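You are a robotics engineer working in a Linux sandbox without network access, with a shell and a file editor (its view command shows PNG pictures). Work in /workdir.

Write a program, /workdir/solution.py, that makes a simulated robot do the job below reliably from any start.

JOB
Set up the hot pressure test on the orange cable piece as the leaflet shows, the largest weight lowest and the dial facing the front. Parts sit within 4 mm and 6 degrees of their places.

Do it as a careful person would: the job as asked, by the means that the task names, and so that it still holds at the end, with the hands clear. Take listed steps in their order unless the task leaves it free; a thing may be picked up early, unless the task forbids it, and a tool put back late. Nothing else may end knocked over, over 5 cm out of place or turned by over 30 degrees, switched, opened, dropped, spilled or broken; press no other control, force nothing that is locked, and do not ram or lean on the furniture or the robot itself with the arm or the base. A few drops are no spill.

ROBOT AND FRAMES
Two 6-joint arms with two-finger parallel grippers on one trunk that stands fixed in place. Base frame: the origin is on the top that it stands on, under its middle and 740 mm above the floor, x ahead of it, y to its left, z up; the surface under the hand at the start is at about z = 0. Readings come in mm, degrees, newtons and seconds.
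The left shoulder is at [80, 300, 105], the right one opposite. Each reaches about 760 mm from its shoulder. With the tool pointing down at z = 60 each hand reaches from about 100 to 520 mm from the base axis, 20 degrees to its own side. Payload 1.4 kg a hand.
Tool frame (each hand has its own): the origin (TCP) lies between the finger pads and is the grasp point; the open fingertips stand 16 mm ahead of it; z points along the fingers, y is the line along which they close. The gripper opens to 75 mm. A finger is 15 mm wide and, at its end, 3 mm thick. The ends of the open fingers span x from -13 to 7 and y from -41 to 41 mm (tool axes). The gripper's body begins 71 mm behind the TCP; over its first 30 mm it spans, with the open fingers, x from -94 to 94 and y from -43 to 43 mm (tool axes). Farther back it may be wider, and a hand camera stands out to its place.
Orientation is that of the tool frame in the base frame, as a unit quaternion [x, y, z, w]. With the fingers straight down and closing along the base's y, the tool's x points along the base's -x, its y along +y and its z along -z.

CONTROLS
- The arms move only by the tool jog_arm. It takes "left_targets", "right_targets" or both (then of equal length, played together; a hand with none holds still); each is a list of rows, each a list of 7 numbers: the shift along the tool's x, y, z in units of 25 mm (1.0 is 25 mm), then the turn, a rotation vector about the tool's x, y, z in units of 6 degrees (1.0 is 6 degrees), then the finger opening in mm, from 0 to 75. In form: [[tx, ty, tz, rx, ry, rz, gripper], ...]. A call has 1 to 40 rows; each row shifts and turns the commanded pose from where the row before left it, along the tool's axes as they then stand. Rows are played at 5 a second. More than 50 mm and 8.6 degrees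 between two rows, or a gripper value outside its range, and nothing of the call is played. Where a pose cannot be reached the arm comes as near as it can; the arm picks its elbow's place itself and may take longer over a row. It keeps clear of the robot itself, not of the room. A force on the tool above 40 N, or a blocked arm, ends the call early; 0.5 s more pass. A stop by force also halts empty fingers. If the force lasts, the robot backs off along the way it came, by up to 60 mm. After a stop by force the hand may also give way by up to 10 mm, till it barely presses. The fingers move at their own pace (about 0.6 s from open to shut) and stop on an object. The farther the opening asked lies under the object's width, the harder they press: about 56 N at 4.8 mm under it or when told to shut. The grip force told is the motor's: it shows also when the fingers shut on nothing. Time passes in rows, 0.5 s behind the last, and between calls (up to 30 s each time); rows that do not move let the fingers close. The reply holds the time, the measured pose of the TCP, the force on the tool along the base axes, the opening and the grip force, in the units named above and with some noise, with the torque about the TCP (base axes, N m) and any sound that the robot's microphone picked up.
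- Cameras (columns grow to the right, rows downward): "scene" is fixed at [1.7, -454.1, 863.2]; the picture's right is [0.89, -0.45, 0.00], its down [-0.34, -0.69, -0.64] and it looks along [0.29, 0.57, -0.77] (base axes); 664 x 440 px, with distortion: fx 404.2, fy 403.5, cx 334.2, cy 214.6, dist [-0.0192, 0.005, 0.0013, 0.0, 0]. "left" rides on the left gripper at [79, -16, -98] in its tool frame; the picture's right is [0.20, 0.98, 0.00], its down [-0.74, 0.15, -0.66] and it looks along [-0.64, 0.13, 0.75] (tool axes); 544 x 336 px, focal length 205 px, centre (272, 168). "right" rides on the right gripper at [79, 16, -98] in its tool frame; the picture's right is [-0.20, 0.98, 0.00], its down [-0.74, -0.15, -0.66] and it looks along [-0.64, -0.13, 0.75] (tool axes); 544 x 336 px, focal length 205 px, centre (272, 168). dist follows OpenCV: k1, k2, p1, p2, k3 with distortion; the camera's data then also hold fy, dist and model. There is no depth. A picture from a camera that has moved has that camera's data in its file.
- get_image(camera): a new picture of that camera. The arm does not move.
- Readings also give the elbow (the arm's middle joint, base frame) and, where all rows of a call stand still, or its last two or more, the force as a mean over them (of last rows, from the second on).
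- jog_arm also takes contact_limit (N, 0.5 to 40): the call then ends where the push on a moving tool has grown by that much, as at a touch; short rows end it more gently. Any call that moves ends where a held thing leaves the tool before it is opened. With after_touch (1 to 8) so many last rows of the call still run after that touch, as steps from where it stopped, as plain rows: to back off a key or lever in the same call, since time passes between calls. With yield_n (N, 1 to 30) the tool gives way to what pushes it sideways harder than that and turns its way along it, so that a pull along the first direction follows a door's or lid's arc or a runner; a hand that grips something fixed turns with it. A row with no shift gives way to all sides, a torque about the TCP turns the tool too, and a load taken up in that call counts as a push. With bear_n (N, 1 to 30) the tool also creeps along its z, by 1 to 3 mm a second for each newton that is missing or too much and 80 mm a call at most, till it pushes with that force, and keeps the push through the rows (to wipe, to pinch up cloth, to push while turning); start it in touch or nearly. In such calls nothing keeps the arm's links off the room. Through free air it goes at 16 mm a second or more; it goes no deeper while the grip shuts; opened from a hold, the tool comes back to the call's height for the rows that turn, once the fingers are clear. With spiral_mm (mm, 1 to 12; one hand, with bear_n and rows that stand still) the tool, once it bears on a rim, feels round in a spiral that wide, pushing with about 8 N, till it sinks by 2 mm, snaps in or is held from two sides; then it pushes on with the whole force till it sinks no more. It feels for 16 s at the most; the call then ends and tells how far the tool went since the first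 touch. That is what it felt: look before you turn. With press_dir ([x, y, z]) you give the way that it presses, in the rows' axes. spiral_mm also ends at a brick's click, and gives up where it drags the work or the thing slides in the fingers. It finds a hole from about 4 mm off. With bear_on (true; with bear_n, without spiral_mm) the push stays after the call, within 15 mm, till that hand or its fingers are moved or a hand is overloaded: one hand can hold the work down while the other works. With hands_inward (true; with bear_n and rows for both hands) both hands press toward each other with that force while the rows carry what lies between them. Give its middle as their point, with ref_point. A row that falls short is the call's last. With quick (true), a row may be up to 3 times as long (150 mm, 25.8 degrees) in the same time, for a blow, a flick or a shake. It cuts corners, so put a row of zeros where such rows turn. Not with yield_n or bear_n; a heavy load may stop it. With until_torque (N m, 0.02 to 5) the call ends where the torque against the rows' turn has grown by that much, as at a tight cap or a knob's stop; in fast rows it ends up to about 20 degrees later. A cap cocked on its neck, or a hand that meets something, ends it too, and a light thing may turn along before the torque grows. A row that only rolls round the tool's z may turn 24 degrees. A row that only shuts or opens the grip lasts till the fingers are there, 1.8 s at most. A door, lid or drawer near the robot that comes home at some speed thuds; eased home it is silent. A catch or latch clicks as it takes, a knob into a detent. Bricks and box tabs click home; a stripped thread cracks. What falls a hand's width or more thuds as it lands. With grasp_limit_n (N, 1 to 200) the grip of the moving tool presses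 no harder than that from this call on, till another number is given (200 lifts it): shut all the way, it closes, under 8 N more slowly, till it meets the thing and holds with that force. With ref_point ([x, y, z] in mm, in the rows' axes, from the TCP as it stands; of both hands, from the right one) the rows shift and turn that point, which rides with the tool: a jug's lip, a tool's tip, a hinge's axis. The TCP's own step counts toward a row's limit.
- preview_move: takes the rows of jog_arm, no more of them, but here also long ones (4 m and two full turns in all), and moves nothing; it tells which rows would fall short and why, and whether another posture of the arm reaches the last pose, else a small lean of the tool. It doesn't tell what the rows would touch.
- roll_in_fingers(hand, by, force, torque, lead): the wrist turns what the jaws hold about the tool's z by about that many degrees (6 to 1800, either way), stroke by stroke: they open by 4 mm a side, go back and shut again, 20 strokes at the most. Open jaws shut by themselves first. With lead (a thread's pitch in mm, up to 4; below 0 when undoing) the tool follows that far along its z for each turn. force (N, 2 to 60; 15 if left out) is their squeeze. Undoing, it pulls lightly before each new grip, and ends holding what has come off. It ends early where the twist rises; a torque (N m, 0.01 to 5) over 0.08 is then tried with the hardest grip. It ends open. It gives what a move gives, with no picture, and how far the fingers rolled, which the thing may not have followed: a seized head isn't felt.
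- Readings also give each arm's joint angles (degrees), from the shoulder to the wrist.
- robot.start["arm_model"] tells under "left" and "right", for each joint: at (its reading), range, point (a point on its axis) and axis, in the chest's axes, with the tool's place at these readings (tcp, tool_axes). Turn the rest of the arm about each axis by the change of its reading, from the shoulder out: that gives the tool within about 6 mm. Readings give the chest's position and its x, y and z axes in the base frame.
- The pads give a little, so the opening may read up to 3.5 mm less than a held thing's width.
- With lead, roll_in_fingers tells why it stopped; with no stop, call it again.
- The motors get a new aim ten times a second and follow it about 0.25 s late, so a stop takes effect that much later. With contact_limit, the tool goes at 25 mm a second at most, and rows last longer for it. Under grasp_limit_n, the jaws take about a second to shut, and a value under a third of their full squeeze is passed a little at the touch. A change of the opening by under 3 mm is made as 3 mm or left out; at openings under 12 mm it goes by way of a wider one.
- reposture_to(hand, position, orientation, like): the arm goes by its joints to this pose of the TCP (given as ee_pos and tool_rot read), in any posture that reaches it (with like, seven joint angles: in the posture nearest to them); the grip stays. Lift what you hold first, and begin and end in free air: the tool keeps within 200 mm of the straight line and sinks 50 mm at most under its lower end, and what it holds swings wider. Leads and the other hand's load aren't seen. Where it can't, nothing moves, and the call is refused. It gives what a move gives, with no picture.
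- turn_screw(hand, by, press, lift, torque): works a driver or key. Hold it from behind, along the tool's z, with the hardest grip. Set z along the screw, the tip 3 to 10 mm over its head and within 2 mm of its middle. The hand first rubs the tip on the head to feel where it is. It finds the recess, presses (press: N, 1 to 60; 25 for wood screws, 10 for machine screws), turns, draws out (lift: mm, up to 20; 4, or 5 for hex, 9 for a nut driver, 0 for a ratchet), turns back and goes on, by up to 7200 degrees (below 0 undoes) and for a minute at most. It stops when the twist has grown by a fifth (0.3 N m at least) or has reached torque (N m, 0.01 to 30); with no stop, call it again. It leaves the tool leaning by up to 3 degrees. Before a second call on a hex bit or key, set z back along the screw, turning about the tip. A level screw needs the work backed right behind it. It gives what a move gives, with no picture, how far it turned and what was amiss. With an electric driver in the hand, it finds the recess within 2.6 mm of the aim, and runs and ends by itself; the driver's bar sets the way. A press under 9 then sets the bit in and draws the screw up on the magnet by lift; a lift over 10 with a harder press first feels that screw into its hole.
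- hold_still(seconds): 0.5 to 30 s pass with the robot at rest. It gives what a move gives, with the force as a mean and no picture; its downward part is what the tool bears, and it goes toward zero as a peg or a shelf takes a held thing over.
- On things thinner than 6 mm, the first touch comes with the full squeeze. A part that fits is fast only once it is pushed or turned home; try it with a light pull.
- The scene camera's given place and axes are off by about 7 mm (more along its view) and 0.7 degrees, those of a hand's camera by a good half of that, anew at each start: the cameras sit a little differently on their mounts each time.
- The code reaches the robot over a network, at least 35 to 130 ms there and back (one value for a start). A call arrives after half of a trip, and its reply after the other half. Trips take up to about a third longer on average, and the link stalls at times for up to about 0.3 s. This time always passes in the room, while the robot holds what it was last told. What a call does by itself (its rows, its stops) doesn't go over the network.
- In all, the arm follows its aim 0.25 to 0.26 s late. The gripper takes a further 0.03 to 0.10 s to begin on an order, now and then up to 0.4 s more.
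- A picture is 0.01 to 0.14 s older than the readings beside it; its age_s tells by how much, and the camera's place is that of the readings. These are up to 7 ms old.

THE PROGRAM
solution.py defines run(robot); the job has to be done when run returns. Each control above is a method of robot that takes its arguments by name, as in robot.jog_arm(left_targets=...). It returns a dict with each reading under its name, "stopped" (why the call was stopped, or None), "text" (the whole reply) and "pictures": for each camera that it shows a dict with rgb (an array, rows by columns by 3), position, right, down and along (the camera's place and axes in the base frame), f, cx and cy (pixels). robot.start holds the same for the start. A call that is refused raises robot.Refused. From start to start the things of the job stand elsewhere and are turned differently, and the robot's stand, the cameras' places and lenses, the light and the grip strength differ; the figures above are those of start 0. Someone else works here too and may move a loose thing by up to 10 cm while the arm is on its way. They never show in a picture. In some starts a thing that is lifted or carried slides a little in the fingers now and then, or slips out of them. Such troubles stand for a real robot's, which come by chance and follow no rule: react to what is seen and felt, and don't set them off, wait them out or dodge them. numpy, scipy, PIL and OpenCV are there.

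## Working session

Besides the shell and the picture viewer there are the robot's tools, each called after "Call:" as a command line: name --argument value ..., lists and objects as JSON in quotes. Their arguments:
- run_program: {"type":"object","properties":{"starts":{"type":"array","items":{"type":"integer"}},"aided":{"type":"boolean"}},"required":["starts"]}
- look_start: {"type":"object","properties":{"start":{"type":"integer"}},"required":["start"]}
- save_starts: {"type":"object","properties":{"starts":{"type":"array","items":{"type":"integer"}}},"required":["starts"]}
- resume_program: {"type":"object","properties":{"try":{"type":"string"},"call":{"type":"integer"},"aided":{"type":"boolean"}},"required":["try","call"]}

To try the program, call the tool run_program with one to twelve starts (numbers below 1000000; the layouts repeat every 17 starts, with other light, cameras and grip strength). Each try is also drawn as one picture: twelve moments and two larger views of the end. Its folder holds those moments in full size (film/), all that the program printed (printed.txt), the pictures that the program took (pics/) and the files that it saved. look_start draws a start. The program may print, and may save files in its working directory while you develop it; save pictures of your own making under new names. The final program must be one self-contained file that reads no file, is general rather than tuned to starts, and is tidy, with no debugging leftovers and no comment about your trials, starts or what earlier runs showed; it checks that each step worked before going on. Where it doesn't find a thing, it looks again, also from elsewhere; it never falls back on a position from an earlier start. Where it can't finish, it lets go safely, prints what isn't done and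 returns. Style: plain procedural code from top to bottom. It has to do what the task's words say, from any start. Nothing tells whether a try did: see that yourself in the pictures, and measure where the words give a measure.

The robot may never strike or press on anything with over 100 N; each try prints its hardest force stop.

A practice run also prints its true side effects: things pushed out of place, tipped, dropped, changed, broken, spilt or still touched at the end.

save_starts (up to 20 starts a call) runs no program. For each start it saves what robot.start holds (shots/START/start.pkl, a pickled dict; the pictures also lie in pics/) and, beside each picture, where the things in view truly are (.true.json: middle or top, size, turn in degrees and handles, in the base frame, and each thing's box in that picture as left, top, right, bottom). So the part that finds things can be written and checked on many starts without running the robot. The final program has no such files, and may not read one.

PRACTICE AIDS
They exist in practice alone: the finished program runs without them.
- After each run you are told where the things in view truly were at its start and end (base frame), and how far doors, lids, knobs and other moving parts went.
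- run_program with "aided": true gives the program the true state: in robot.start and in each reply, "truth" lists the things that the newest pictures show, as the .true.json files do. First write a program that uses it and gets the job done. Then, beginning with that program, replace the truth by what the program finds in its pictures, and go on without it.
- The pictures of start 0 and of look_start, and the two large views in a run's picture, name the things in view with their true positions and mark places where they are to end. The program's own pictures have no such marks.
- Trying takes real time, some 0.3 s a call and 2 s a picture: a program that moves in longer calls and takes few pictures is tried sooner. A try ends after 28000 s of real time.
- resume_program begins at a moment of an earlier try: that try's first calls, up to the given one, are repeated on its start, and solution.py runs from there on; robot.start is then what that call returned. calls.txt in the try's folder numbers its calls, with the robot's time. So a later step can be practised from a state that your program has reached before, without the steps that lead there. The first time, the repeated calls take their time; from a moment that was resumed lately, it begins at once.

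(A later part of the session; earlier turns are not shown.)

```bash
cd /workdir; cat src/b_see.py
```

```text
# ---------------------------------------------------------------- pictures

def ramp(values, zero, one):
    return np.clip((values - zero) / (one - zero), 0, 1)


def project(hand, points):
    focal, cx, cy = ARMS[hand]['lens']
    return points[..., :2] / np.maximum(points[..., 2:], 1) * focal + [cx, cy]


def rays_through(hand, pixels):
    focal, cx, cy = ARMS[hand]['lens']
    return np.concatenate([(pixels - [cx, cy]) / focal, np.ones(pixels.shape[:-1] + (1,))], -1)


def on_level(hand, pixels, height):
    """Where the rays through these pixels meet a level plane, and how far they go to it."""
    camera = camera_of(hand)
    rays = unit(rays_through(hand, pixels)) @ camera[:3, :3].T
    way = (height - camera[2, 3]) / np.minimum(rays[..., 2], -1e-3)
    return camera[:3, 3] + way[..., None] * rays, np.abs(way)


def develop(hand, rgb):
    """A picture with maps of how well each pixel suits each colour, white-balanced on the green top."""
    soft = cv2.GaussianBlur(rgb.astype(np.float32), (0, 0), 0.6) + 1
    pixels = np.dstack(np.meshgrid(np.arange(0, rgb.shape[1], 4), np.arange(0, rgb.shape[0], 4)))
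    sample = soft[::4, ::4]
    green = (sample[..., 1] > np.maximum(1.04 * sample[..., 2], sample[..., 0])) & (sample[..., 1] > 55)
    green &= (on_level(hand, pixels, 0)[1] < 600) & (sample[..., 2] > 0.6 * sample[..., 1])
    if green.sum() > 200:
        ARMS[hand]['top colour'] = np.median(sample[green], 0)
    balanced = soft * np.float32([115, 145, 120] / ARMS[hand].get('top colour', np.array([115, 145, 120])))
    hue, saturation, value = cv2.split(cv2.cvtColor(balanced, cv2.COLOR_RGB2HSV))
    hue = (hue + 30) % 360 - 30
    vivid = ramp(saturation, 0.22, 0.36) * ramp(saturation * value, 7, 16)

    def band(a, b, c, d):
        return vivid * np.minimum(ramp(hue, a, b), ramp(hue, d, c))

    maps = np.zeros((ROBOT + 1,) + hue.shape, np.float32)
    tint = np.log(balanced / np.float32([115, 145, 120]))
    off = np.hypot(tint[..., 0] - tint[..., 1], tint[..., 2] - tint[..., 1])
    maps[TABLE] = ramp(off, 0.2, 0.09) * ramp(value, 70, 100)
    maps[BLUE] = band(175, 195, 235, 250)
    maps[RED] = band(-25, -15, 7, 12)
    maps[ORANGE] = band(4, 9, 21, 26)
    maps[WOOD] = np.maximum(band(19, 24, 37, 43), band(19, 24, 50, 65) * ramp(value, 130, 100))
    maps[BRASS] = band(30, 36, 66, 85)
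    maps[STEEL] = np.clip(1 - maps[TABLE] - np.maximum(maps[BLUE], band(-25, -15, 66, 85)), 0, 1)
    maps[PALE] = maps[STEEL] * ramp(value, 75, 110)
    maps[DARK] = ramp(value, 90, 55)
    return dict(hand=hand, soft=soft * np.float32(145 / np.median(soft[..., 1].max(1))), maps=maps)


def in_picture(picture, pixels, border=3):
    height, width = picture['soft'].shape[:2]
    return ((pixels > border) & (pixels < [width - 1 - border, height - 1 - border])).all(-1)


def suits(picture, colour, pixels):
    _, height, width = picture['maps'].shape
    at = np.rint(pixels).astype(int)
    return picture['maps'][colour, at[..., 1].clip(0, height - 1), at[..., 0].clip(0, width - 1)]


def scenery(hand, names):
    """What the camera has before it: shape, pose in the camera, and the margin that it hides."""
    back = inverse(camera_of(hand))
    other = 'left' if hand == 'right' else 'right'
    scene = [(hand_shape(ARMS[h]['gap']), back @ pose_of(h), margin) for h, margin in ((hand, 1.5), (other, 10))]
    return scene + [(FRAMEWORK + arm_shape(other), back, 8)] + [
        (SHAPES[name], back @ pose_of(name), -0.3) for name in names]


def cast(scene, rays):
    """How far along each ray the first solid lies, and its colour."""
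    nearest, colours = np.full(len(rays), np.inf), np.full(len(rays), TABLE)
    slopes = rays[:, :2] / rays[:, 2:]
    for shape, pose, grow in scene:
        eye, local = inverse(pose)[:3, 3], rays @ pose[:3, :3]
        for solid in shape:
            ends = carry(pose, solid['corners'])
            span = ends[:, :2] / np.maximum(ends[:, 2:], 1)
            if (ends[:, 2].max() < 0 or (span.min(0) > slopes.max(0) + 0.05).any()
                    or (span.max(0) < slopes.min(0) - 0.05).any()):
                continue
            t = entry(solid, eye, local, grow)
            colours[t < nearest] = solid['colour']
            nearest = np.minimum(nearest, t)
    return nearest, colours


def silhouette(picture, shape, pose):
    """Mask of the pixels that a shape takes up at this pose in the camera, with a small margin."""
    mask = np.zeros(picture['soft'].shape[:2], np.uint8)
    for ends in (carry(pose, solid['corners']) for solid in shape):
        if ends[:, 2].min() > 5:
            cv2.fillConvexPoly(mask, cv2.convexHull(np.rint(project(picture['hand'], ends)).astype(np.int32)), 1)
    return widened(mask, 2)


def widened(mask, pixels):
    return cv2.dilate(np.uint8(mask), np.ones((2 * pixels + 1, 2 * pixels + 1))) > 0


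def covered(picture, names):
    """Mask of the pixels that the robot and these things take up."""
    hand = picture['hand']
    height, width = picture['soft'].shape[:2]
    if 'robot' not in picture:
        pixels = np.dstack(np.meshgrid(np.arange(1.5, width, 4), np.arange(1.5, height, 4)))
        hit = np.isfinite(cast(scenery(hand, []), rays_through(hand, pixels.reshape(-1, 2)))[0])
        picture['robot'] = widened(cv2.resize(np.uint8(hit.reshape(pixels.shape[:2])), (width, height)), 2)
    return np.any([picture['robot']] + [silhouette(picture, shape, pose) for shape, pose, _ in scenery(hand, names)[3:]], 0)


def backdrop(picture, taken):
    """Mask of the stretches without green that are too wide to be a part, such as the leaflet and the wall."""
    hand, (height, width) = picture['hand'], taken.shape
    scale = on_level(hand, np.dstack(np.meshgrid(np.arange(width), np.arange(height))), 0)[1] / ARMS[hand]['lens'][0]
    green = cv2.morphologyEx(np.uint8(picture['maps'][TABLE] > 0.5), cv2.MORPH_OPEN, np.ones((3, 3))) > 0
    core = (distance_transform_edt(~green) * scale > 48) & ~taken
    return distance_transform_edt(~core) * scale < 52


def contour(picture, shape, pose, scene):
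    """The visible outline: points, normals in the picture, the colours due on both sides, and the solids."""
    hand = picture['hand']
    spacing = max(np.linalg.norm(pose[:3, 3]), 100) / ARMS[hand]['lens'][0] * 2.5
    points, directions, solids = outline(shape, inverse(pose)[:3, 3], spacing)
    seen = carry(pose, points)
    pixels = project(hand, seen)
    along = project(hand, seen + 0.1 * directions @ pose[:3, :3].T) - pixels
    normals = unit(along)[:, ::-1] * [1, -1]
    keep = np.flatnonzero((seen[:, 2] > 25) & in_picture(picture, pixels) & (np.hypot(*along.T) * seen[:, 2] > 4))
    sides = np.zeros((2, 0), int)
    if len(keep):
        rays = np.vstack([rays_through(hand, pixels[keep] + side * normals[keep]) * seen[keep, 2:]
                          for side in (0, -1.5, 1.5)])
        nearest, colours = (a.reshape(3, -1) for a in cast(scene + [(shape, pose, -0.3)], rays))
        clear = (nearest[0] > 1) & ((nearest[1:] > 1) | (colours[1:] != ROBOT)).all(0)
        keep, sides = keep[clear], colours[1:, clear]
    return points[keep], normals[keep], sides, solids[keep]


def find_edges(picture, pixels, normals, sides, reach):
    """Look along each normal for the edge: its offset in pixels and how convincing it is."""
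    pitch = max(0.5, reach / 10)
    offsets = np.arange(-round(reach / pitch) - 5, round(reach / pitch) + 6) * pitch
    line = pixels[:, None] + offsets[:, None] * normals[:, None]
    profile = 0
    for aside in (-0.8, 0, 0.8):
        at = np.float32(line + aside * normals[:, None, ::-1] * [1, -1])
        profile = profile + cv2.remap(picture['soft'], at[..., 0], at[..., 1], cv2.INTER_CUBIC,
                                      borderMode=cv2.BORDER_REPLICATE) / 3
    change = profile[:, 2:] - profile[:, :-2]
    grey = change.mean(2, keepdims=True)
    strength = np.sqrt(np.sum((change - 0.65 * grey) ** 2, 2))
    before, here, after = strength[:, 3:-5], strength[:, 4:-4], strength[:, 5:-3]
    lean = suits(picture, sides[0][:, None], line) - suits(picture, sides[1][:, None], line)
    count = here.shape[1]
    split = sum(lean[:, 5 - k:5 - k + count] - lean[:, 5 + k:5 + k + count] for k in (2, 3, 4)) / 3
    plain = (sides[0] == sides[1])[:, None]
    benefit = np.where((sides == STEEL).any(0), 0.55, 0.25)[:, None]
    merit = here / (here + 4) * np.where(plain, 0.5 * (reach < 5), np.clip(benefit + split, 0.05, 1))
    merit = merit * (here >= before) * (here >= after) * in_picture(picture, line[:, 5:-5], 1)
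    best = np.arange(len(pixels)), (merit * np.exp(-(offsets[5:-5] / reach) ** 2)).argmax(1)
    fine = (before - after)[best] / np.minimum((before - 2 * here + after)[best], -1e-6)
    return offsets[5:-5][best[1]] + pitch / 2 * fine.clip(-1, 1), merit[best]


def pixel_slopes(hand, seen, normals, origin):
    """How far points move along their normals for each entry of a step about origin."""
    push = np.c_[normals, -np.sum(normals * seen[:, :2], 1) / seen[:, 2]] * ARMS[hand]['lens'][0] / seen[:, 2:]
    return np.c_[push, np.radians(np.cross(seen - origin, push))]


def fit(picture, shape, start, prior, scene, widest=20):
    """Fit a shape's pose in the camera to the picture's edges, from start with covariance prior."""
    hand, pose, reach = picture['hand'], start, None
    firmness = np.linalg.inv(prior + 1e-6 * np.eye(6))
    for attempt in range(12):
        if attempt % 3 == 0:
            points, normals, sides, solids = contour(picture, shape, pose, scene)
        if len(points) < 12:
            return dict(count=0, score=0, evidence=0, pose=pose)
        seen = carry(pose, points)
        slopes = pixel_slopes(hand, seen, normals, pose[:3, 3])
        if reach is None:
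            reach = np.clip(3 * np.sqrt(np.sum(slopes @ prior * slopes, 1).max()), 3, widest)
        offsets, merit = find_edges(picture, project(hand, seen), normals, sides, max(reach, 2))
        noise, step, gone = max(reach / 4, 0.4), np.zeros(6), step_between(start, pose)
        for _ in range(3):
            weights = merit ** 2 / (noise ** 2 + (offsets - slopes @ step) ** 2) / 2
            information, pull = slopes.T * weights @ slopes, slopes.T * weights @ offsets
            step = np.linalg.solve(information + firmness, pull - firmness @ gone)
        pose = moved(pose, step)
        if reach < 1.3:
            break
        reach *= 0.85 if np.abs(slopes @ step).max() > reach / 2 else 0.6
    telling = (sides[0] != sides[1]) & (sides != MIRROR).all(0)
    match = ramp(merit * ramp(np.abs(offsets - slopes @ step), 1.5, 0.6), 0.15, 0.45)[telling]
    shares = np.bincount(solids[telling])[solids[telling]] ** -0.5
    return dict(pose=pose, information=information, pull=pull + information @ gone, count=len(match),
                score=match @ shares / (shares.sum() + 0.1), evidence=np.sum(match - 0.45), misfit=gone @ firmness @ gone)


def calibrate_seat(picture):
    """Learn where the camera sits from the outlines of the open fingers."""
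    hand = picture['hand']
    strokes = [([6.4, 2.6, 17], [6.5, 7.4, -10.7], 6), ([6.5, 7.4, -10.7], [6.6, 22.5, -47.5], 14),
               ([-46, 0, -46], [-7.5, 0, 14], 14), ([6, -0.1, 16], [6.4, 2.6, 17], 1)]
    points, directions = [], []
    for side in (-1, 1):
        for a, b, count in strokes:
            a, b = ((np.array(p) + [0, ARMS[hand]['gap'] / 2, 0]) * [1, side, 1] for p in (a, b))
            points.append(a + np.outer((np.arange(count) + 1) / (count + 1), b - a))
            directions.append(np.tile(side * unit(b - a), (count, 1)))
    points, directions = np.vstack(points), np.vstack(directions)
    start, by_state = linearised(lambda state: inverse(camera_seat(hand, state)))
    prior, pose, grey = by_state @ COVARIANCE @ by_state.T, start, picture['soft'].mean(2)
    firmness = np.linalg.inv(prior)
    for reach in (16, 12, 8, 5, 3, 2, 2):
        seen = carry(pose, points)
        pixels = project(hand, seen)
        normals = unit(project(hand, seen + 0.1 * directions @ pose[:3, :3].T) - pixels)[:, ::-1] * [-1, 1]
        slopes = pixel_slopes(hand, seen, normals, pose[:3, 3])
        reach = min(reach, 2 + 3 * np.sqrt(np.sum(slopes @ prior * slopes, 1).max()))
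        along = np.arange(-reach - 1, reach + 1.1, 0.5)
        at = np.float32(pixels[:, None] + along[:, None] * normals[:, None])
        profile = cv2.remap(grey, at[..., 0], at[..., 1], cv2.INTER_CUBIC)
        rise = profile[:, 2:] - profile[:, :-2]
        before, here, after = rise[:, :-2], rise[:, 1:-1], rise[:, 2:]
        merit = np.maximum(here, 0) * (here >= before) * (here >= after) / (profile[:, :-4] + 20)
        best = np.arange(len(points)), merit.argmax(1)
        fine = (before - after)[best] / np.minimum((before - 2 * here + after)[best], -1e-6)
        offsets, step, gone = along[2:-2][best[1]] + fine.clip(-1, 1) / 4, np.zeros(6), step_between(start, pose)
        for _ in range(4):
            weights = ramp(merit[best], 0.05, 0.3) / ((reach / 5) ** 2 + (offsets - slopes @ step) ** 2) / 2
            information, pull = slopes.T * weights @ slopes, slopes.T * weights @ offsets
            step = np.linalg.solve(information + firmness, pull - firmness @ gone)
        pose = moved(pose, step)
    if np.mean(np.abs(offsets - slopes @ step) < 0.6) > 0.6:
        absorb(by_state, information, pull + information @ gone, np.diag([.15, .15, .4, .1, .1, .1]) ** 2)


# ---------------------------------------------------------------- finding things

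# How each thing may lie on the top, the colour to look for, and a point of it that has this colour.
UPRIGHT = np.eye(4)
LIES = {
    'base': [UPRIGHT], 'holder': [UPRIGHT], 'rest': [UPRIGHT],
    'bridge': [UPRIGHT, shift(z=12) @ turn('x', 90), shift(z=22) @ turn('x', 180)],
    'cable': [shift(z=31), shift(z=11)],
    'yoke': [UPRIGHT, turn('x', 23), shift(z=11.4) @ turn('x', 90)],
    'gauge': [shift(z=10) @ turn('x', -90), shift(z=10) @ turn('x', 90)],
}
LIES.update({name: [UPRIGHT] for name in WEIGHTS})
LIES.update({name: [shift(z=6) @ turn('x', 90)] for name in RODS})
MARKS = {BLUE: ['base'], WOOD: ['holder', 'rest'], RED: ['bridge'], ORANGE: ['cable'],
         BRASS: ['yoke', *WEIGHTS], STEEL: ['gauge', *RODS]}
HOLES = dict(zip(RODS, (-60, -10)))
LABEL = np.array([[x, y, 12] for x in (-72, -62, -52, -42, -32) for y in (-43, -31)], float)
GRID = np.dstack(np.meshgrid(np.arange(-500, 1000, 10), np.arange(-1100, 1100, 10), [0], indexing='ij'))
FOOT_DISTANCE = np.hypot(GRID[..., 0] - 60, np.abs(GRID[..., 1]) - 300)
HOME = (FOOT_DISTANCE < 170) | ((np.abs(GRID[..., 0] - 170) < 320) & (np.abs(GRID[..., 1]) < 380))
WITHIN_REACH = ramp(FOOT_DISTANCE, 680, 560) * ramp(FOOT_DISTANCE, 50, 80)
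ROOM = dict(looks=np.zeros(HOME.shape), green=np.zeros(HOME.shape), leads=np.zeros(HOME.shape),
            unseen=np.ones(HOME.shape), front=0, dropped=False, leniency=0)


def cells_of(points):
    cells = np.clip(np.rint((points - GRID[0, 0])[..., :2] / 10), 0, np.array(HOME.shape) - 1).astype(int)
< truncated lines 278-380 >
...               for side in (-1, 1)]
        one, two = (cv2.remap(shade, *at.reshape(-1, 6, 2).transpose(2, 0, 1), cv2.INTER_LINEAR) for at in sides)
        return np.tanh(np.abs((one - two).mean(1)).reshape(5, -1) / 0.4 + 0.07)

    tip = contrast([0, -2, 153], [0, 2, 153], [0, 0, 1])
    flanks = [contrast([0, y, 140], [0, y, 150], [0, 0.8, 0]) for y in (-4, 4)]
    collar = np.maximum(*[contrast([4, -4, z], [4, 4, z], [0, 0, 0.8]) for z in (135.7, 137.2)])
    shoulder = np.maximum(*[contrast([0, y - 0.5, 137], [0, y + 0.5, 137], [0, 0, 1.2]) for y in (-5, 5)])
    scores = np.prod([tip, *flanks, collar, shoulder], 0).max(0) ** 0.2
    picture['slide'] = slides[scores.argmax()], scores.max(), scores[np.abs(slides) < 4].max()  # dev
    if pose_of(name)[2, 2] > 0.7 and scores.max() > max(0.68, 1.25 * scores[np.abs(slides) < 4].max()):
        trace('      slid', *map(float, picture['slide']))  # dev
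        displace(name, shift(z=-slides[scores.argmax()]))


def track(picture, name):
    """Fit a known thing where it is expected and learn from it. True, False, or None if it can't be told."""
    hand = picture['hand']
    start, slopes = expected_view(hand, name)
    far = np.linalg.norm(start[:3, 3])
    if far > 620:
        return None
    scene = scenery(hand, [other for other in present() if other != name])
    prior = slopes @ COVARIANCE @ slopes.T + trust_floor(name, start)
    vague = np.trace(prior[:3, :3]) > (far / 25) ** 2
    good = 0.65 if vague else 0.46 if name in ('gauge', *RODS) else 0.56
    result = fit(picture, SHAPES[name], start, prior, scene)
    own = slopes[:, SLOT[name]]
    wide = prior + own * stray_spread(name) ** 2 @ own.T
    seconds = [dict(fit(picture, SHAPES[name], start @ change, wide, scene), change=change)
               for change in strays(hand, name, result)]
    second = max((s for s in seconds if s['score'] > good + 0.08 and s['misfit'] < 20),
                 key=lambda s: s['evidence'], default=result)
    if second['evidence'] > max(1.1 * result['evidence'], 3) + (4 if name in RODS or result['score'] < good else 9):
        trace('      strayed', name, second['change'][:3, 3], second['evidence'], result['evidence'], second['score'])  # dev
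        displace(name, second['change'])
        result, (start, slopes) = second, expected_view(hand, name)
    picture['fits'][name] = result
    if result['count'] < (45 if vague else 15):
        return None
    if result['score'] < good or result['misfit'] > 40:
        return False if result['count'] > 25 and result['score'] < good - 0.15 else None
    absorb(slopes, result['information'], result['pull'], trust_floor(name, start))
    return True


def guesses(picture, name, colour, pixels, taken):
    """The likeliest poses on the top of a thing that shows as this patch of colour."""
    hand, random = picture['hand'], np.random.default_rng(0)
    back = inverse(camera_of(hand))
    points, colours = FILLING[name]
    marked = points if colour == STEEL else points[colours == colour]
    found = []
    for odd, lie in enumerate(LIES[name][:1 if name in ('bridge', 'cable') and not ROOM['dropped'] else None]):
        poses = turn('z', random.uniform(0, 360, 1500)) @ lie
        anchors = carry(poses, random.choice(marked, 1500)[:, None])[:, 0]
        poses = frame(on_level(hand, random.choice(pixels, 1500), anchors[:, 2])[0] - anchors) @ poses
        for spread in (1, 0.4, 0):
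            at = project(hand, carry(back @ poses, points))
            known = in_picture(picture, at, 0)
            index = np.rint(np.where(known[..., None], at, 0)).astype(int)
            known &= ~taken[index[..., 1], index[..., 0]]
            agree = np.maximum(suits(picture, np.where(colours == MIRROR, STEEL, colours), at), suits(picture, colour, at))
            scores = np.where(known, agree, 0.6).mean(1)
            poses = poses[np.argsort(-scores)[:40]]
            if spread:
                poses = moved(np.repeat(poses, 12, 0), random.normal(size=(480, 6)) * [5, 5, 0, 0, 0, 8] * spread)
        middles = carry(poses, points).mean(1)
        apart = np.abs(step_between(poses[0], poses)[:, 5]) + np.linalg.norm(middles - middles[0], axis=1) > 25
        if scores.max() > 0.55:
            found += [(pose, odd > 0) for pose in [poses[0], *poses[apart][:int(name not in WEIGHTS)]]]
    return found


def try_poses(picture, name, poses):
    """Fits of a thing from these first poses, with their merit. What is partly hidden counts for less."""
    hand = picture['hand']
    scene, axes = scenery(hand, present()), np.kron(np.eye(2), camera_of(hand)[:3, :3].T)
    results = []
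    for pose, odd in poses:
        start, slopes = linearised(lambda state: inverse(camera_of(hand, state)) @ pose)
        prior = slopes @ COVARIANCE @ slopes.T + axes @ np.diag(np.square(lying_spread(name))) @ axes.T
        load = [(SHAPES[n], start @ inverse(pose_of(name)) @ pose_of(n), 1) for n in borne_by(name)]
        result = fit(picture, SHAPES[name], start, prior, scene + load, 9)
        seen = carry(result['pose'], FILLING[name][0])
        shown = np.mean(in_picture(picture, project(hand, seen)) & (cast(scene, seen)[0] > 1))
        shortfall = max(0, (0.6 if name in ('bridge', *FIXTURES) else 0.88) - shown)
        merit = result['score'] - 3 / (result['count'] + 5) - 2 * shortfall - 0.04 * odd
        results.append(dict(result, name=name, first=pose, merit=merit))
    return results


def convincing(picture, result):
    """Whether a fit may be taken for the thing. The holder is told from the yoke's rest by its rods."""
    name = result['name']
    needed = 0.78 if name in ('rest', *RODS) else 0.73 if name in WEIGHTS else 0.62
    if result['merit'] < needed - ROOM['leniency'] or result['misfit'] > 20:
        return False
    if name == 'holder' and name not in THINGS:
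        return bool(rods_in(picture, result['pose'], RODS))
    if name in MARKS[STEEL] + MARKS[BRASS]:
        alike = picture['maps'][[PALE] if name in MARKS[STEEL] else [BRASS, WOOD]].max(0) * ~covered(picture, present())
        mask = silhouette(picture, SHAPES[name], result['pose'])
        ring = widened(mask, 4) & ~mask
        if alike[ring].sum() >= 0.3 * ring.sum():
            return False
    if ROOM['dropped'] and name not in FIXTURES:
        cells = cells_of(carry(camera_of(picture['hand']) @ result['pose'], FILLING[name][0]))
        return np.median(ROOM['space'][cells]) > -10
    return True


def adopt(picture, result):
    """Enter a newly found thing, at the place of its fit."""
    name, first, hand = result['name'], result['first'], picture['hand']
    if name in THINGS and name in ('base', 'holder') and (pose_of(name)[:3, 0] @ first[:3, 0]) < 0:
        first, result['pose'] = first @ turn('z', 180), result['pose'] @ turn('z', 180)
    if name == 'holder' and 'rest' in THINGS and np.linalg.norm((pose_of('rest') - first)[:3, 3]) < 70:
        THINGS['rest']['lost'] = True
    put(name, None, first, lying_spread(name))
    ROOM['leads'][np.linalg.norm(GRID - first[:3, 3], axis=2) < 150] = 0
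    start, slopes = expected_view(hand, name)
    absorb(slopes, result['information'], result['information'] @ step_between(start, result['pose']),
           trust_floor(name, start))
    picture['fits'][name] = result
    picture['seen'][name] = True


def search(picture):
    """Look for the things that are not accounted for among the unexplained patches of colour."""
    hand, green = picture['hand'], picture['maps'][TABLE] > 0.5
    for colour, marked in MARKS.items():
        names = [name for name in marked if name in missing() and (name not in RODS or ROOM['dropped'])]
        if not names:
            continue
        doubtful = {'rest'} if colour == WOOD and 'holder' not in THINGS else set()
        taken = covered(picture, set(present()) - doubtful)
        if colour == STEEL:
            taken |= backdrop(picture, taken)
        patches = cv2.morphologyEx(np.uint8((picture['maps'][colour] > 0.5) & ~taken), cv2.MORPH_OPEN, np.ones((3, 3)))
        _, labels, stats, centres = cv2.connectedComponentsWithStats(patches)
        for k in np.argsort(-stats[1:, 4])[:14] + 1:
            patch = (labels == k) & ~taken
            spot, way = on_level(hand, centres[k], 10)
            area = patch.sum() * (way / ARMS[hand]['lens'][0]) ** 2
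            ring = widened(patch, 6) & ~patch & ~taken
            if (way > 560 or patch.sum() < 25 or not 120 < area < (60000 if colour in (BLUE, WOOD) else 12000)
                    or np.hypot(spot[0] - 60, abs(spot[1]) - 300) > 720 or green[ring].sum() < 0.15 * ring.sum()):
                continue
            pixels = np.argwhere(patch)[:, ::-1].astype(float)
            results = [result for name in names if name in missing()
                       for result in try_poses(picture, name, guesses(picture, name, colour, pixels, taken))]
            results.sort(key=lambda result: -result['merit'] - (result['name'] == 'holder'))
            picture['tried'] += results[:1]  # dev
            best = next((result for result in results if convincing(picture, result)), None)
            if best:
                adopt(picture, best)
                taken |= covered(picture, [best['name']])
            elif any(result['score'] > 0.6 for result in results):
                ROOM['leads'][np.linalg.norm(GRID - spot, axis=2) < 70] = 1


def rods_in(picture, holder, names):
    """The seats of these rods in the holder at this pose in the camera, if they show in its holes."""
    scene = scenery(picture['hand'], set(present()) - {'holder', 'rest'}) + [(SHAPES['holder'], holder, -0.3)]
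    options = []
    for way in (1, -1):
        seats = {name: shift(way * HOLES[name], 0, 6) for name in names}
        results = [fit(picture, ROD, holder @ seat, np.diag([5.] * 3 + [2.] * 3), scene, 6) for seat in seats.values()]
        options.append((min(result['score'] * (result['count'] > 25) for result in results), seats))
    (worse, _), (better, seats) = sorted(options, key=lambda option: option[0])
    return seats if better > 0.5 and better > worse + 0.15 else {}


def search_holder(picture):
    """Look for missing rods in the holder's holes."""
    names = [name for name in RODS if name in missing()]
    if names and picture['seen'].get('holder'):
        for name, seat in rods_in(picture, expected_view(picture['hand'], 'holder')[0], names).items():
            put(name, 'holder', seat, [1, 1, 0.5, 1.2, 1.2, 1])
            picture['seen'][name] = track(picture, name)


def read_label(picture):
    """Add up the evidence on which side of the base its yellow label is."""
    hand = picture['hand']
    scene = scenery(hand, present())
    for way in (1, -1):
        seen = carry(inverse(camera_of(hand)) @ pose_of('base'), LABEL * [way, way, 1])
        pixels = project(hand, seen)
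        clear = in_picture(picture, pixels) & (cast(scene, seen)[0] > 1)
        ROOM['front'] += way * np.sum(clear * (suits(picture, BRASS, pixels) - suits(picture, BLUE, pixels)))


def read_dial(picture):
    """The dial has ten numerals and the back is plain: turn the gauge round if it was taken the wrong way."""
    hand = picture['hand']
    pose = inverse(camera_of(hand)) @ pose_of('gauge') @ shift(z=21)
    eye, angles = inverse(pose)[:3, 3], np.radians(np.arange(0, 360, 6))
    rings = np.arange(14, 19)[:, None, None] * np.c_[np.cos(angles), 0 * angles, np.sin(angles)]
    seen = carry(pose, rings.reshape(-1, 3) + [0, 10 * np.sign(eye[1]), 0])
    pixels = project(hand, seen)
    clear = in_picture(picture, pixels) & (cast(scenery(hand, set(present()) - {'gauge'}), seen)[0] > 1)
    clear = clear.reshape(5, -1).all(0)
    shade = np.log(cv2.remap(picture['soft'][..., 1], *np.float32(pixels).T.reshape(2, 5, -1), cv2.INTER_LINEAR) + 1)
    ripple = np.clip(shade - (np.roll(shade, 3, 1) + np.roll(shade, -3, 1)) / 2, -0.2, 0.2)
    numerals = np.abs(ripple * clear @ np.exp(10j * angles)).max() / max(clear.sum(), 1)
    across = 34 * ARMS[hand]['lens'][0] * abs(eye[1]) / (eye @ eye)
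    if clear.mean() > 0.6 and ((numerals > 0.04 and across > 8) if eye[1] > 0 else (numerals < 0.02 and across > 15)):
        trace('      gauge flipped', numerals, across)  # dev
        displace('gauge', turn('z', 180))
        track(picture, 'gauge')


def map_room(picture):
    """Where the top has not shown green, a wall or the leaflet may stand: note how far each spot is from that."""
    hand = picture['hand']
    seen = carry(inverse(camera_of(hand)), GRID)
    pixels = project(hand, seen)
    far = np.linalg.norm(seen, axis=2)
    valid = (seen[..., 2] > 30) & (far < 8 * camera_of(hand)[2, 3]) & (far < 900) & in_picture(picture, pixels)
    index = np.rint(pixels[valid]).astype(int)
    ROOM['unseen'] *= 1 - 0.35 * valid * ramp(far, 600, 450)
    valid[valid] = ~covered(picture, list(THINGS))[index[:, 1], index[:, 0]]
    ROOM['unseen'] *= 1 - 0.7 * valid * ramp(far, 600, 450)
    ROOM['looks'] += valid
    ROOM['green'] += valid & (suits(picture, TABLE, pixels) > 0.9)
    free = (ROOM['green'] > 0.25 * ROOM['looks']) | (HOME & (ROOM['looks'] == 0)) | (FOOT_DISTANCE < 120)
    for name in THINGS:
        if THINGS[name]['on'] is None:
            local = carry(inverse(pose_of(name)), GRID + [0, 0, 8])
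            free |= np.min([distance(solid, local) for solid in SHAPES[name]], 0) < 25
    blocked = cv2.morphologyEx(np.uint8(~free), cv2.MORPH_CLOSE, np.ones((3, 3)))
    blocked = cv2.morphologyEx(blocked, cv2.MORPH_OPEN, np.ones((9, 9)))
    ROOM['space'] = 10 * (distance_transform_edt(1 - blocked) - distance_transform_edt(blocked))


def interpret(hand, rgb):
    """Learn all that a picture of this hand tells. Gives, for each thing in view, whether it was where expected."""
    picture = dict(develop(hand, rgb), seen={}, fits={}, tried=[])
    arm = ARMS[hand]
    if arm['gap'] > 70 and arm.get('calibrations', 0) < 5:
        arm['calibrations'] = arm.get('calibrations', 0) + 1
        calibrate_seat(picture)
    COVARIANCE[SLOT[hand], SLOT[hand]] += np.diag(np.r_[0.01 * ARM_SPREAD[:18], 0.3 * ARM_SPREAD[WANDER], [0] * 6] ** 2)
    for name in set(RODS) & set(borne_by(hand)):
        check_slide(picture, name)
    seen = picture['seen']
    for name in [name for name in NAMES if name in THINGS] * 2:
        seen[name] = seen.get(name) or track(picture, name)
    for name in seen:
        if seen[name] or (seen[name] is False and THINGS[name]['on'] not in ('base', *ARMS)):
            THINGS[name]['lost'] = not any(seen[other] for other in (name, *borne_by(name)))
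    search(picture)
    search_holder(picture)
    for name in (name for name in seen if seen[name] is not None):
        THINGS[name]['sightings'] += seen[name]
        THINGS[name]['misses'] = 0 if seen[name] else THINGS[name]['misses'] + 1
    if seen.get('base'):
        read_label(picture)
    if seen.get('gauge'):
        read_dial(picture)
    map_room(picture)
    return picture
```

```bash
cd /workdir; sed -n 276,385p src/b_see.py; cat src/c_move.py
```

```text
def cells_of(points):
    cells = np.clip(np.rint((points - GRID[0, 0])[..., :2] / 10), 0, np.array(HOME.shape) - 1).astype(int)
    return cells[..., 0], cells[..., 1]


def lying_spread(name):
    if name == 'yoke':
        return [40, 40, 4, 10, 10, 30]
    if name == 'cable':
        return [40, 40, 3, 1.5, 1.5, 30]
    if name in FIXTURES:
        return [40, 40, 0.3, 0.2, 0.2, 30]
    return [40, 40, 0.6, 0.8, 0.8, 30]


def filling(shape):
    """Points spread through each sizeable solid of a shape, with their colours."""
    random = np.random.default_rng(0)
    points, colours = [], []
    for solid in shape:
        ends = solid['corners']
        inside = random.uniform(ends.min(0), ends.max(0), (200, 3))
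        inside = inside[distance(solid, inside) < -0.8][:int(np.ptp(ends, axis=0).max() / 4) + 5]
        points += list(inside)
        colours += [solid['colour']] * len(inside)
    return np.array(points), np.array(colours)


FILLING = {name: filling(shape) for name, shape in SHAPES.items()}


def trust_floor(name, pose):
    """The least error of one picture's fit: larger along the view and for rough things."""
    sight, far = unit(pose[:3, 3]), np.linalg.norm(pose[:3, 3])
    floor = np.diag([(0.1 + far / 1500) ** 2] * 3 + [(0.2 + far / 1000) ** 2] * 3)
    floor[:3, :3] += np.outer(sight, sight) * (far * far / 2500 / np.ptp(corners(SHAPES[name]), axis=0).max() * 3) ** 2
    return floor * (4 if name in ('holder', 'rest', 'cable') else 1)


def expected_view(hand, name):
    return linearised(lambda state: inverse(camera_of(hand, state)) @ pose_of(name, state))


def missing():
    return [name for name in NAMES if name not in THINGS or THINGS[name]['lost']]


def present():
    gone = missing()
    return [name for name in NAMES if name not in gone and THINGS[name]['on'] not in gone]


def borne_by(bearer):
    return [name for name in THINGS if THINGS[name]['on'] == bearer]


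def stray_spread(name):
    """How far a thing may have slid or been nudged on its bearer, unseen."""
    on = THINGS[name]['on']
    if on in ARMS:
        return np.array([5, 0.5, 5, 2, 10, 2])
    return np.array([1, 1, 3, 2, 2, 2]) if on else np.minimum(lying_spread(name), [7, 7, 2, 6, 6, 8])


def displace(name, change):
    """Take a thing to lie otherwise than was thought, by this change in its own axes."""
    THINGS[name]['pose'] = moved(THINGS[name]['pose'], MEAN[SLOT[name]]) @ change
    MEAN[SLOT[name]] = 0
    loosen(name, stray_spread(name))


def strays(hand, name, result):
    """Other ways in which a thing may lie, as changes in its own axes. A rod's flanks fit in all of them."""
    on, pose, along = THINGS[name]['on'], pose_of(name), np.array([0, -36, -18, 18, 36])
    changes = []
    if result['count'] <= 25:
        return changes
    if name in RODS and on not in FIXTURES:
        changes += [*shift(z=along)] if on else [*shift(z=along), *shift(z=153 + along) @ turn('x', 180)]
    elif result['score'] > 0.75:
        pass
    elif on:
        changes += [*frame(np.outer([0, -9, 9, 18] if on in ARMS else [0, -6, -12], -pose[2, :3]))]
    elif name == 'gauge':
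        changes += [*shift(z=21) @ turn('y', np.arange(0, 360, 24)) @ shift(z=-21)]
    else:
        changes += [*shift(along[:1 if name in WEIGHTS else None])]
    if name == 'yoke' and on is None and pose[2, 2] < 0.5:
        changes += [shift(z=37) @ turn('x', 180)]
    if on == hand and result['score'] < 0.6:
        in_hand, angles = inverse(pose_of(on)) @ pose, np.array([-24, -16, -8, 8, 16, 24])
        changes += [*inverse(in_hand) @ turn('y', 2 * angles) @ in_hand, *turn('z', angles)]
    return changes


def check_slide(picture, name):
    """A slide hardly shows on a held rod's flanks, so find its spigot between the fingers."""
    hand, shade = picture['hand'], np.log(picture['soft'].mean(2) + 8)
    slides, pose = np.arange(-12, 52), inverse(camera_of(hand)) @ pose_of(name)
    x, y, _ = inverse(pose)[:3, 3]
    poses = pose @ turn('z', np.degrees(np.arctan2(y, x))) @ shift(0, np.linspace(-1.5, 1.5, 5)[:, None], 1 - slides)

    def contrast(start, end, across):
        sides = [np.float32(project(hand, carry(poses, np.linspace(start, end, 6) + side * np.array(across))))
                 for side in (-1, 1)]
        one, two = (cv2.remap(shade, *at.reshape(-1, 6, 2).transpose(2, 0, 1), cv2.INTER_LINEAR) for at in sides)
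        return np.tanh(np.abs((one - two).mean(1)).reshape(5, -1) / 0.4 + 0.07)

    tip = contrast([0, -2, 153], [0, 2, 153], [0, 0, 1])
    flanks = [contrast([0, y, 140], [0, y, 150], [0, 0.8, 0]) for y in (-4, 4)]


# ---------------------------------------------------------------- keeping clear

OTHER = {'left': 'right', 'right': 'left'}
SKIN = {name: np.vstack([outline(shape, np.array(eye), 12)[0] for eye in ([900, 0, 900], [0, 900, 900])])
        for name, shape in SHAPES.items()}
TUCKED = np.array([0, -22, 90, 84, 0, 0.])
MIDDLE = np.array([200, 0, 0])
# The rest has two pegs, at either end.
BULK = dict(SHAPES, rest=SHAPES['rest'] + [post(x, 12, 34, 9, WOOD) for x in (-90, -20, 20, 90)])
# The room round its feet and its pole that the robot will not enter.
KEEP_OFF = [[post(-20, 0, 900, 36, ROBOT), post(-20, 0, 105, 52, ROBOT)]] + [
    [cylinder([60, y, 0], [60, y, 135], 62, ROBOT), cylinder([60, y, 0], [60, y, 180], 50, ROBOT),
     box((24, 96), (y - 108, y + 108), (0, 58), ROBOT)] for y in (-300, 300)]


def hand_balls(hand, gap):
    """Balls (x, y, z, radius) that make up a hand, in its tool frame."""
    balls = []
    for z in (16.5, 11, 5, *range(-3, -68, -9)):
        far, near, thick = (np.interp(-z, -FINGER[:, 0], FINGER[:, k]) for k in (1, 2, 3))
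        balls += [[x, side * (gap / 2 + y), z, 0] for x in np.linspace(far, near, int((near - far) / 12) + 2)
                  for side in (-1, 1) for y in (0, np.interp(x, [far, near], [min(thick, 14), thick]))]
    wide = max(gap / 2 + 12, 36)
    balls += [[x, y, -82, 19] for x in np.linspace(-80, -6, 6) for y in np.linspace(-wide, wide, 6)]
    balls += [[-44, 0, z, 37] for z in (-115, -140, -165)]
    lens = camera_seat(hand)[:3] @ [0, 0, -12, 1]
    return np.array(balls + [[*p, 10] for p in np.linspace([-12, 0, -112], lens, 9)] + [[*lens, 22]])


def spine(hand, q):
    """Points along an arm from its elbow to its fingers, for each set of joint angles. The last five are the hand's."""
    frames = [arm_foot(hand) @ f for f in links(q)]
    at = [f[..., None, :3, 3] for f in frames[1:]]
    share = np.arange(4)[:, None] / 4
    between = [a + share * (b - a) for a, b in zip(at, at[1:])]
    return np.concatenate([wrist_motor(frames)[..., None, :], *between, at[-1]], -2)


def clearance(hand, q, gap, ignore=(), floor=0):
    """How far an arm and its load stay from all else, for each set of joint angles. Fingertips may go lower."""
    balls = hand_balls(hand, gap)
    tips = np.flatnonzero(balls[:, 2] > 10)
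    for name in set(borne_by(hand)) - set(ignore):
        points = carry(inverse(pose_of(hand)) @ pose_of(name), SKIN[name])
        balls = np.vstack([balls, np.c_[points, np.zeros(len(points))]])
    points = np.concatenate([carry(true_tool(hand, q), balls[:, :3]), spine(hand, q)[:, :-5]], 1)
    points[:, tips, 2] += 6
    # The leaflet leans back, so there is more room higher up.
    inward = unit((MIDDLE - points) * [1, 1, 0]) * np.minimum(points[..., 2:] / 2.2, 45)
    space = np.maximum(ROOM['space'][cells_of(points)], ROOM['space'][cells_of(points + inward)])
    gaps = np.minimum(points[..., 2] - floor, space + 10)
    obstacles = [(BULK[name], pose_of(name)) for name in THINGS
                 if name not in ignore and THINGS[name]['on'] != hand]
    obstacles += [(shape, np.eye(4)) for shape in KEEP_OFF]
    if OTHER[hand] not in ignore:
        obstacles += [(arm_shape(OTHER[hand]), np.eye(4)), (hand_shape(75), pose_of(OTHER[hand]))]
    low, high = points.min(1), points.max(1)
    for shape, pose in obstacles:
        ends = carry(pose, corners(shape))
        start, end = ends.min(0) - 65, ends.max(0) + 65
        rows = np.flatnonzero(((high > start) & (low < end)).all(1))
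        row, column = np.nonzero(((points[rows] > start) & (points[rows] < end)).all(2))
        near = rows[row], column
        local = carry(inverse(pose), points[near])
        gaps[near] = np.min([gaps[near]] + [distance(solid, local) for solid in shape], 0)
    return (gaps - np.r_[balls[:, 3], np.full(9, 42)]).min(1)


def joint_line(hand, start, end, pace):
    """Joint angles from start (left out) to end, so that the hand goes by pace mm at most."""
    travel = np.linalg.norm(np.diff(spine(hand, np.linspace(start, end, 5)), axis=0), axis=2).sum(0).max()
    count = int(max(travel, 3 * np.abs(end - start)[3:].sum()) / pace) + 1
    return np.linspace(start, end, count + 1)[1:]


def raised(hand, q):
    """This posture, and some with the hand higher up and nearer to the arm's foot."""
    inward = -turn('z', q[0])[:3, 0]
    steps = np.array([up * np.array([0, 0, 1]) + back * inward for up in (45, 100, 170) for back in (0, 70, 150)])
    options = np.clip(joint_angles(frame(steps) @ links(q)[-1]), LOWEST + 3, HIGHEST - 3)
    return [q, *options[np.isfinite(options).all(1)]]


def route(hand, goal, floor=0):
    """Joint angles at the corners of the clearest short way to the goal, or None."""
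    start, gap = ARMS[hand]['q'], ARMS[hand]['gap']
    least = min(clearance(hand, np.array([start, goal]), gap, floor=floor).min() - 1, 8)

    def cost(a, b):
        room = clearance(hand, joint_line(hand, a, b, 14), gap, floor=floor)
        return np.sum(1 + (40 / np.maximum(room, 2)) ** 3) if room.min() > least else np.inf

    firsts = [(q, cost(start, q) if k else 0) for k, q in enumerate(raised(hand, start))]
    lasts = [(q, cost(q, goal) if k else 0) for k, q in enumerate(raised(hand, goal))]
    options = [(there + back, len(joint_line(hand, a, b, 14)), a, b) for a, there in firsts for b, back in lasts]
    best, way = np.inf, None
    for ends, length, a, b in sorted(options, key=lambda option: option[0] + option[1]):
        if ends + 1.5 * length < best:
            total = ends + cost(a, b)
            if total < best:
                best, way = total, [a, b, goal]
    return way


# ---------------------------------------------------------------- moving

# For friction each joint trails its command: by LEAD times the way it has gone, and by PLAY at most.
LEAD = np.array([.6, 1.5, .9, .6, .7, .8])
PLAY = np.array([.2, .5, .45, .42, .4, .2])
ROW_UNITS = np.array([25, 25, 25, 6, 6, 6])


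def jog(robot, hand, commands):
    """Send commanded poses as rows. False if the robot stopped on the way or a row fell short."""
    arm = ARMS[hand]
    for first in range(0, len(commands), 40):
        chain = np.array([arm['command'], *commands[first:first + 40]])
        steps = step_between(np.eye(4), inverse(chain[:-1]) @ chain[1:]) / ROW_UNITS
        reply = robot.jog_arm(**{hand + '_targets': np.c_[steps, np.full(len(steps), arm['opening'])].tolist()})
        take_readings(reply)
        arm['command'] = chain[-1]
        if reply['stopped'] or 'out of reach' in reply['text']:
            print(f'The {hand} arm stopped:', reply['stopped'] or 'out of reach')
            arm.update(command=arm['reading'], doubt=1)
            return False
        if 'leant on' in reply['text']:
            print(f'The {hand} arm has brushed against something.')
            return False
    return True


def follow(robot, hand, path, free=True):
    """Go through these joint angles, leading each joint by its play. In free air, learn from where it ends."""
    arm = ARMS[hand]
    lead, aims = np.zeros(6), []
    for before, q in zip([arm['q'], *path], path):
        lead = np.clip(lead + LEAD * (q - before), -PLAY, PLAY)
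        aims.append(q + lead)
    commands = [arm['command']]
    for pose in arm_foot(hand) @ links(np.array(aims))[-1]:
        commands += list(straight(commands[-1], pose, 45, 8))
    if not jog(robot, hand, commands[1:] + commands[-1:]):
        return False
    if free:
        off = np.linalg.norm(step_between(arm_foot(hand) @ links(path[-1])[-1], arm['reading'])[:3])
        if off > 6 and np.linalg.norm(arm['force']) > 10:
            print(f'The {hand} arm has met something.')
            return False
        if arm['force'][2] > 5:
            return True
        doubt = arm.get('doubt', 0.3)
        error = np.clip(arm['q'] - path[-1], -2, 2)
        arm.update(command=arm_foot(hand) @ links(aims[-1] + doubt * error)[-1], doubt=max(0.3, 0.6 * doubt))
    return True


def grip(robot, hand, opening):
    opening = float(np.clip(opening, 0, 75))
    if opening == 0 or opening != ARMS[hand]['opening']:
        ARMS[hand]['opening'] = opening
        jog(robot, hand, [ARMS[hand]['command']] * 4)


def slide(robot, hand, tool, pace=8, free=True):
    """Move the tool on a straight line, as far as the joints allow."""
    path = angles_for(hand, straight(pose_of(hand), tool, pace, pace / 3))
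    able = np.append(joint_room(path) > -2.5, False).argmin()
    return able > 0 and follow(robot, hand, np.clip(path[:able], LOWEST, HIGHEST), free) and able == len(path)


def settle(robot, hand, tool, tolerance, point=(0, 0, 0)):
    """Correct until this point of the tool is within tolerance of its aim. Gives the miss; height counts for less."""
    def miss():
        return np.linalg.norm((carry(tool, [point]) - carry(pose_of(hand), [point])) * [1, 1, 0.5])

    for attempt in range(9):
        if miss() < tolerance + 0.25 * max(attempt - 3, 0) or (attempt and ARMS[hand]['force'][2] > 5):
            break
        if not slide(robot, hand, tool):
            return np.inf
    return miss()


def travel(robot, hand, goal, floor=0):
    """Take an arm to these joint angles by a clear way."""
    way = route(hand, goal, floor)
    if way is None:
        return False
    path = np.vstack([joint_line(hand, a, b, 22) for a, b in zip([ARMS[hand]['q'], *way], way)])
    return follow(robot, hand, path)


def make_room(robot, hand, postures, floor=0):
    """Fold the other arm away if it stands near these postures of this one."""
    other = OTHER[hand]
    needed = spine(hand, postures).reshape(-1, 3)
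    options = np.vstack([ARMS[other]['q'], TUCKED + np.outer(np.arange(-100, 101, 20), [1, 0, 0, 0, 0, 0])])
    apart = np.linalg.norm(spine(other, options)[:, :, None] - needed, axis=3).min((1, 2))
    if apart[0] > 240:
        return
    merit = np.minimum(apart, 380) - 0.3 * np.abs(options[:, 0])
    merit -= 6 * np.maximum(60 - clearance(other, options, ARMS[other]['gap'], [hand], floor), 0)
    for k in np.argsort(-merit)[:4]:
        if k == 0 or travel(robot, other, options[k], floor):
            return


def go(robot, hand, goal, floor=0):
    if not joint_room(goal) > -1:
        return False
    make_room(robot, hand, np.linspace(ARMS[hand]['q'], goal, 6), floor)
    return travel(robot, hand, goal, floor)


def rise(robot, hand):
    """Lift a hand straight up from its first pose, leaning it no more than its wrist needs."""
    start, swing = ARMS[hand]['reading'], ARMS[hand]['q'][0]
    leans = turn('z', swing) @ turn('y', -np.arange(45)) @ turn('z', -swing)
    path = []
    for up in np.arange(8, 232 - start[2, 3], 8):
        options = joint_angles(inverse(arm_foot(hand)) @ frame(start[:3, 3] + [0, 0, up], (leans @ start)[:, :3, :3]))
        path.append(options[np.argmax(joint_room(options) > 1.5)])
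    follow(robot, hand, path)


# ---------------------------------------------------------------- looking

def look(robot, hand):
    """Take a picture with this hand and learn from it."""
    picture = robot.get_image(camera=hand)['pictures'][hand]
    note_tool(hand, camera_reading(picture) @ inverse(ARMS[hand]['seat']))
    return interpret(hand, picture['rgb'])


def viewpoints(hand, random, count=1200):
    """Joint angles of random postures that hold the camera over the top."""
    swing, out, up, lean, aside, roll = random.uniform([-125, 120, 140, -5, -45, -100], [125, 470, 340, 65, 45, 100],
                                                       (count, 6)).T
    tools = turn('z', swing) @ shift(out, 0, up) @ turn('y', -lean) @ turn('x', aside) @ DOWN @ turn('z', roll)
    q = joint_angles(tools)
    return q[joint_room(q) > 3]


def view_gains(hand, q, interest):
    """How much of the interesting ground the camera would show, beside its own fingers."""
    cells = interest[::4, ::4] > 0.01
    seen = carry(inverse(true_tool(hand, q) @ camera_seat(hand)), GRID[::4, ::4][cells])
    across, along = np.moveaxis(seen[..., :2] / np.maximum(seen[..., 2:], 1), -1, 0)
    shown = (np.abs(across) < 1.15) & (along > -0.7) & (along < -0.05) & (seen[..., 2] > 50)
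    return (shown * ramp(np.linalg.norm(seen, axis=2), 560, 400)) @ interest[::4, ::4][cells]


def explore(robot, wanted, interest, views):
    """Look from one new place after another, over the ground of most interest, until the wanted things are known."""
    random = np.random.default_rng(int(ROOM['looks'].sum()))
    for _ in range(views):
        if set(wanted) <= set(present()):
            break
        floor = 0 if set(NAMES) <= set(THINGS) else 80 if set(RODS) <= set(THINGS) else 165
        ground = interest * ROOM['unseen'] * (1 + 30 * ROOM['leads']) * ramp(ROOM['space'], -250, 0)
        options = []
        for hand in SIDE:
            q = viewpoints(hand, random)
            gains = view_gains(hand, q, ground / ground.max()) / (1 + np.abs(q - ARMS[hand]['q']).sum(1) / 500)
            gains *= clearance(hand, q, ARMS[hand]['gap'], [OTHER[hand]], floor) > 45
            options += [(gains[k], hand, q[k]) for k in np.argsort(-gains)[:3] if gains[k] > 0]
        for _, hand, q in sorted(options, key=lambda option: -option[0]):
            if go(robot, hand, q, floor):
                look(robot, hand)
                break
    return set(wanted) <= set(present())


def watch(robot, hand, spot):
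    """Bring the other hand's camera to see this spot from above and from the side of this hand's view."""
    other = OTHER[hand]
    q = viewpoints(other, np.random.default_rng(int(ROOM['looks'].sum())), 12000)
    cameras = true_tool(other, q) @ camera_seat(other)
    seen = carry(inverse(cameras), spot + np.array([[0, 0, 0], [0, 0, 30], [0, 0, -15]]))
    across, along = (seen[:, 0, :2] / np.maximum(seen[:, 0, 2:], 1)).T
    sight, first = unit(spot - cameras[:, :3, 3]), unit((spot - camera_of(hand)[:3, 3]) * [1, 1, 0])
    gains = (np.abs(across) < 0.8) * (along > -0.55) * (along < -0.15) * ramp(-sight[:, 2], 0.15, 0.4)
    gains *= (1.1 - (sight @ first) ** 2) * (1 - sight[:, 2] ** 4) / np.maximum(np.linalg.norm(seen[:, 0], axis=1), 220) ** 2
    best = np.argsort(-gains)[:min(np.count_nonzero(gains), 150)]
    for k in best[clearance(other, q[best], ARMS[other]['gap']) > 50] if len(best) else ():
        back = inverse(cameras[k])
        robot_parts = [(hand_shape(ARMS[hand]['gap']), back @ pose_of(hand), 5), (FRAMEWORK + arm_shape(hand), back, 8)]
        if (cast(robot_parts, seen[k])[0] > 1).all() and travel(robot, other, q[k]):
            trace('watch', seen[k, 0], sight[k], first)  # dev
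            return True
    return False
```

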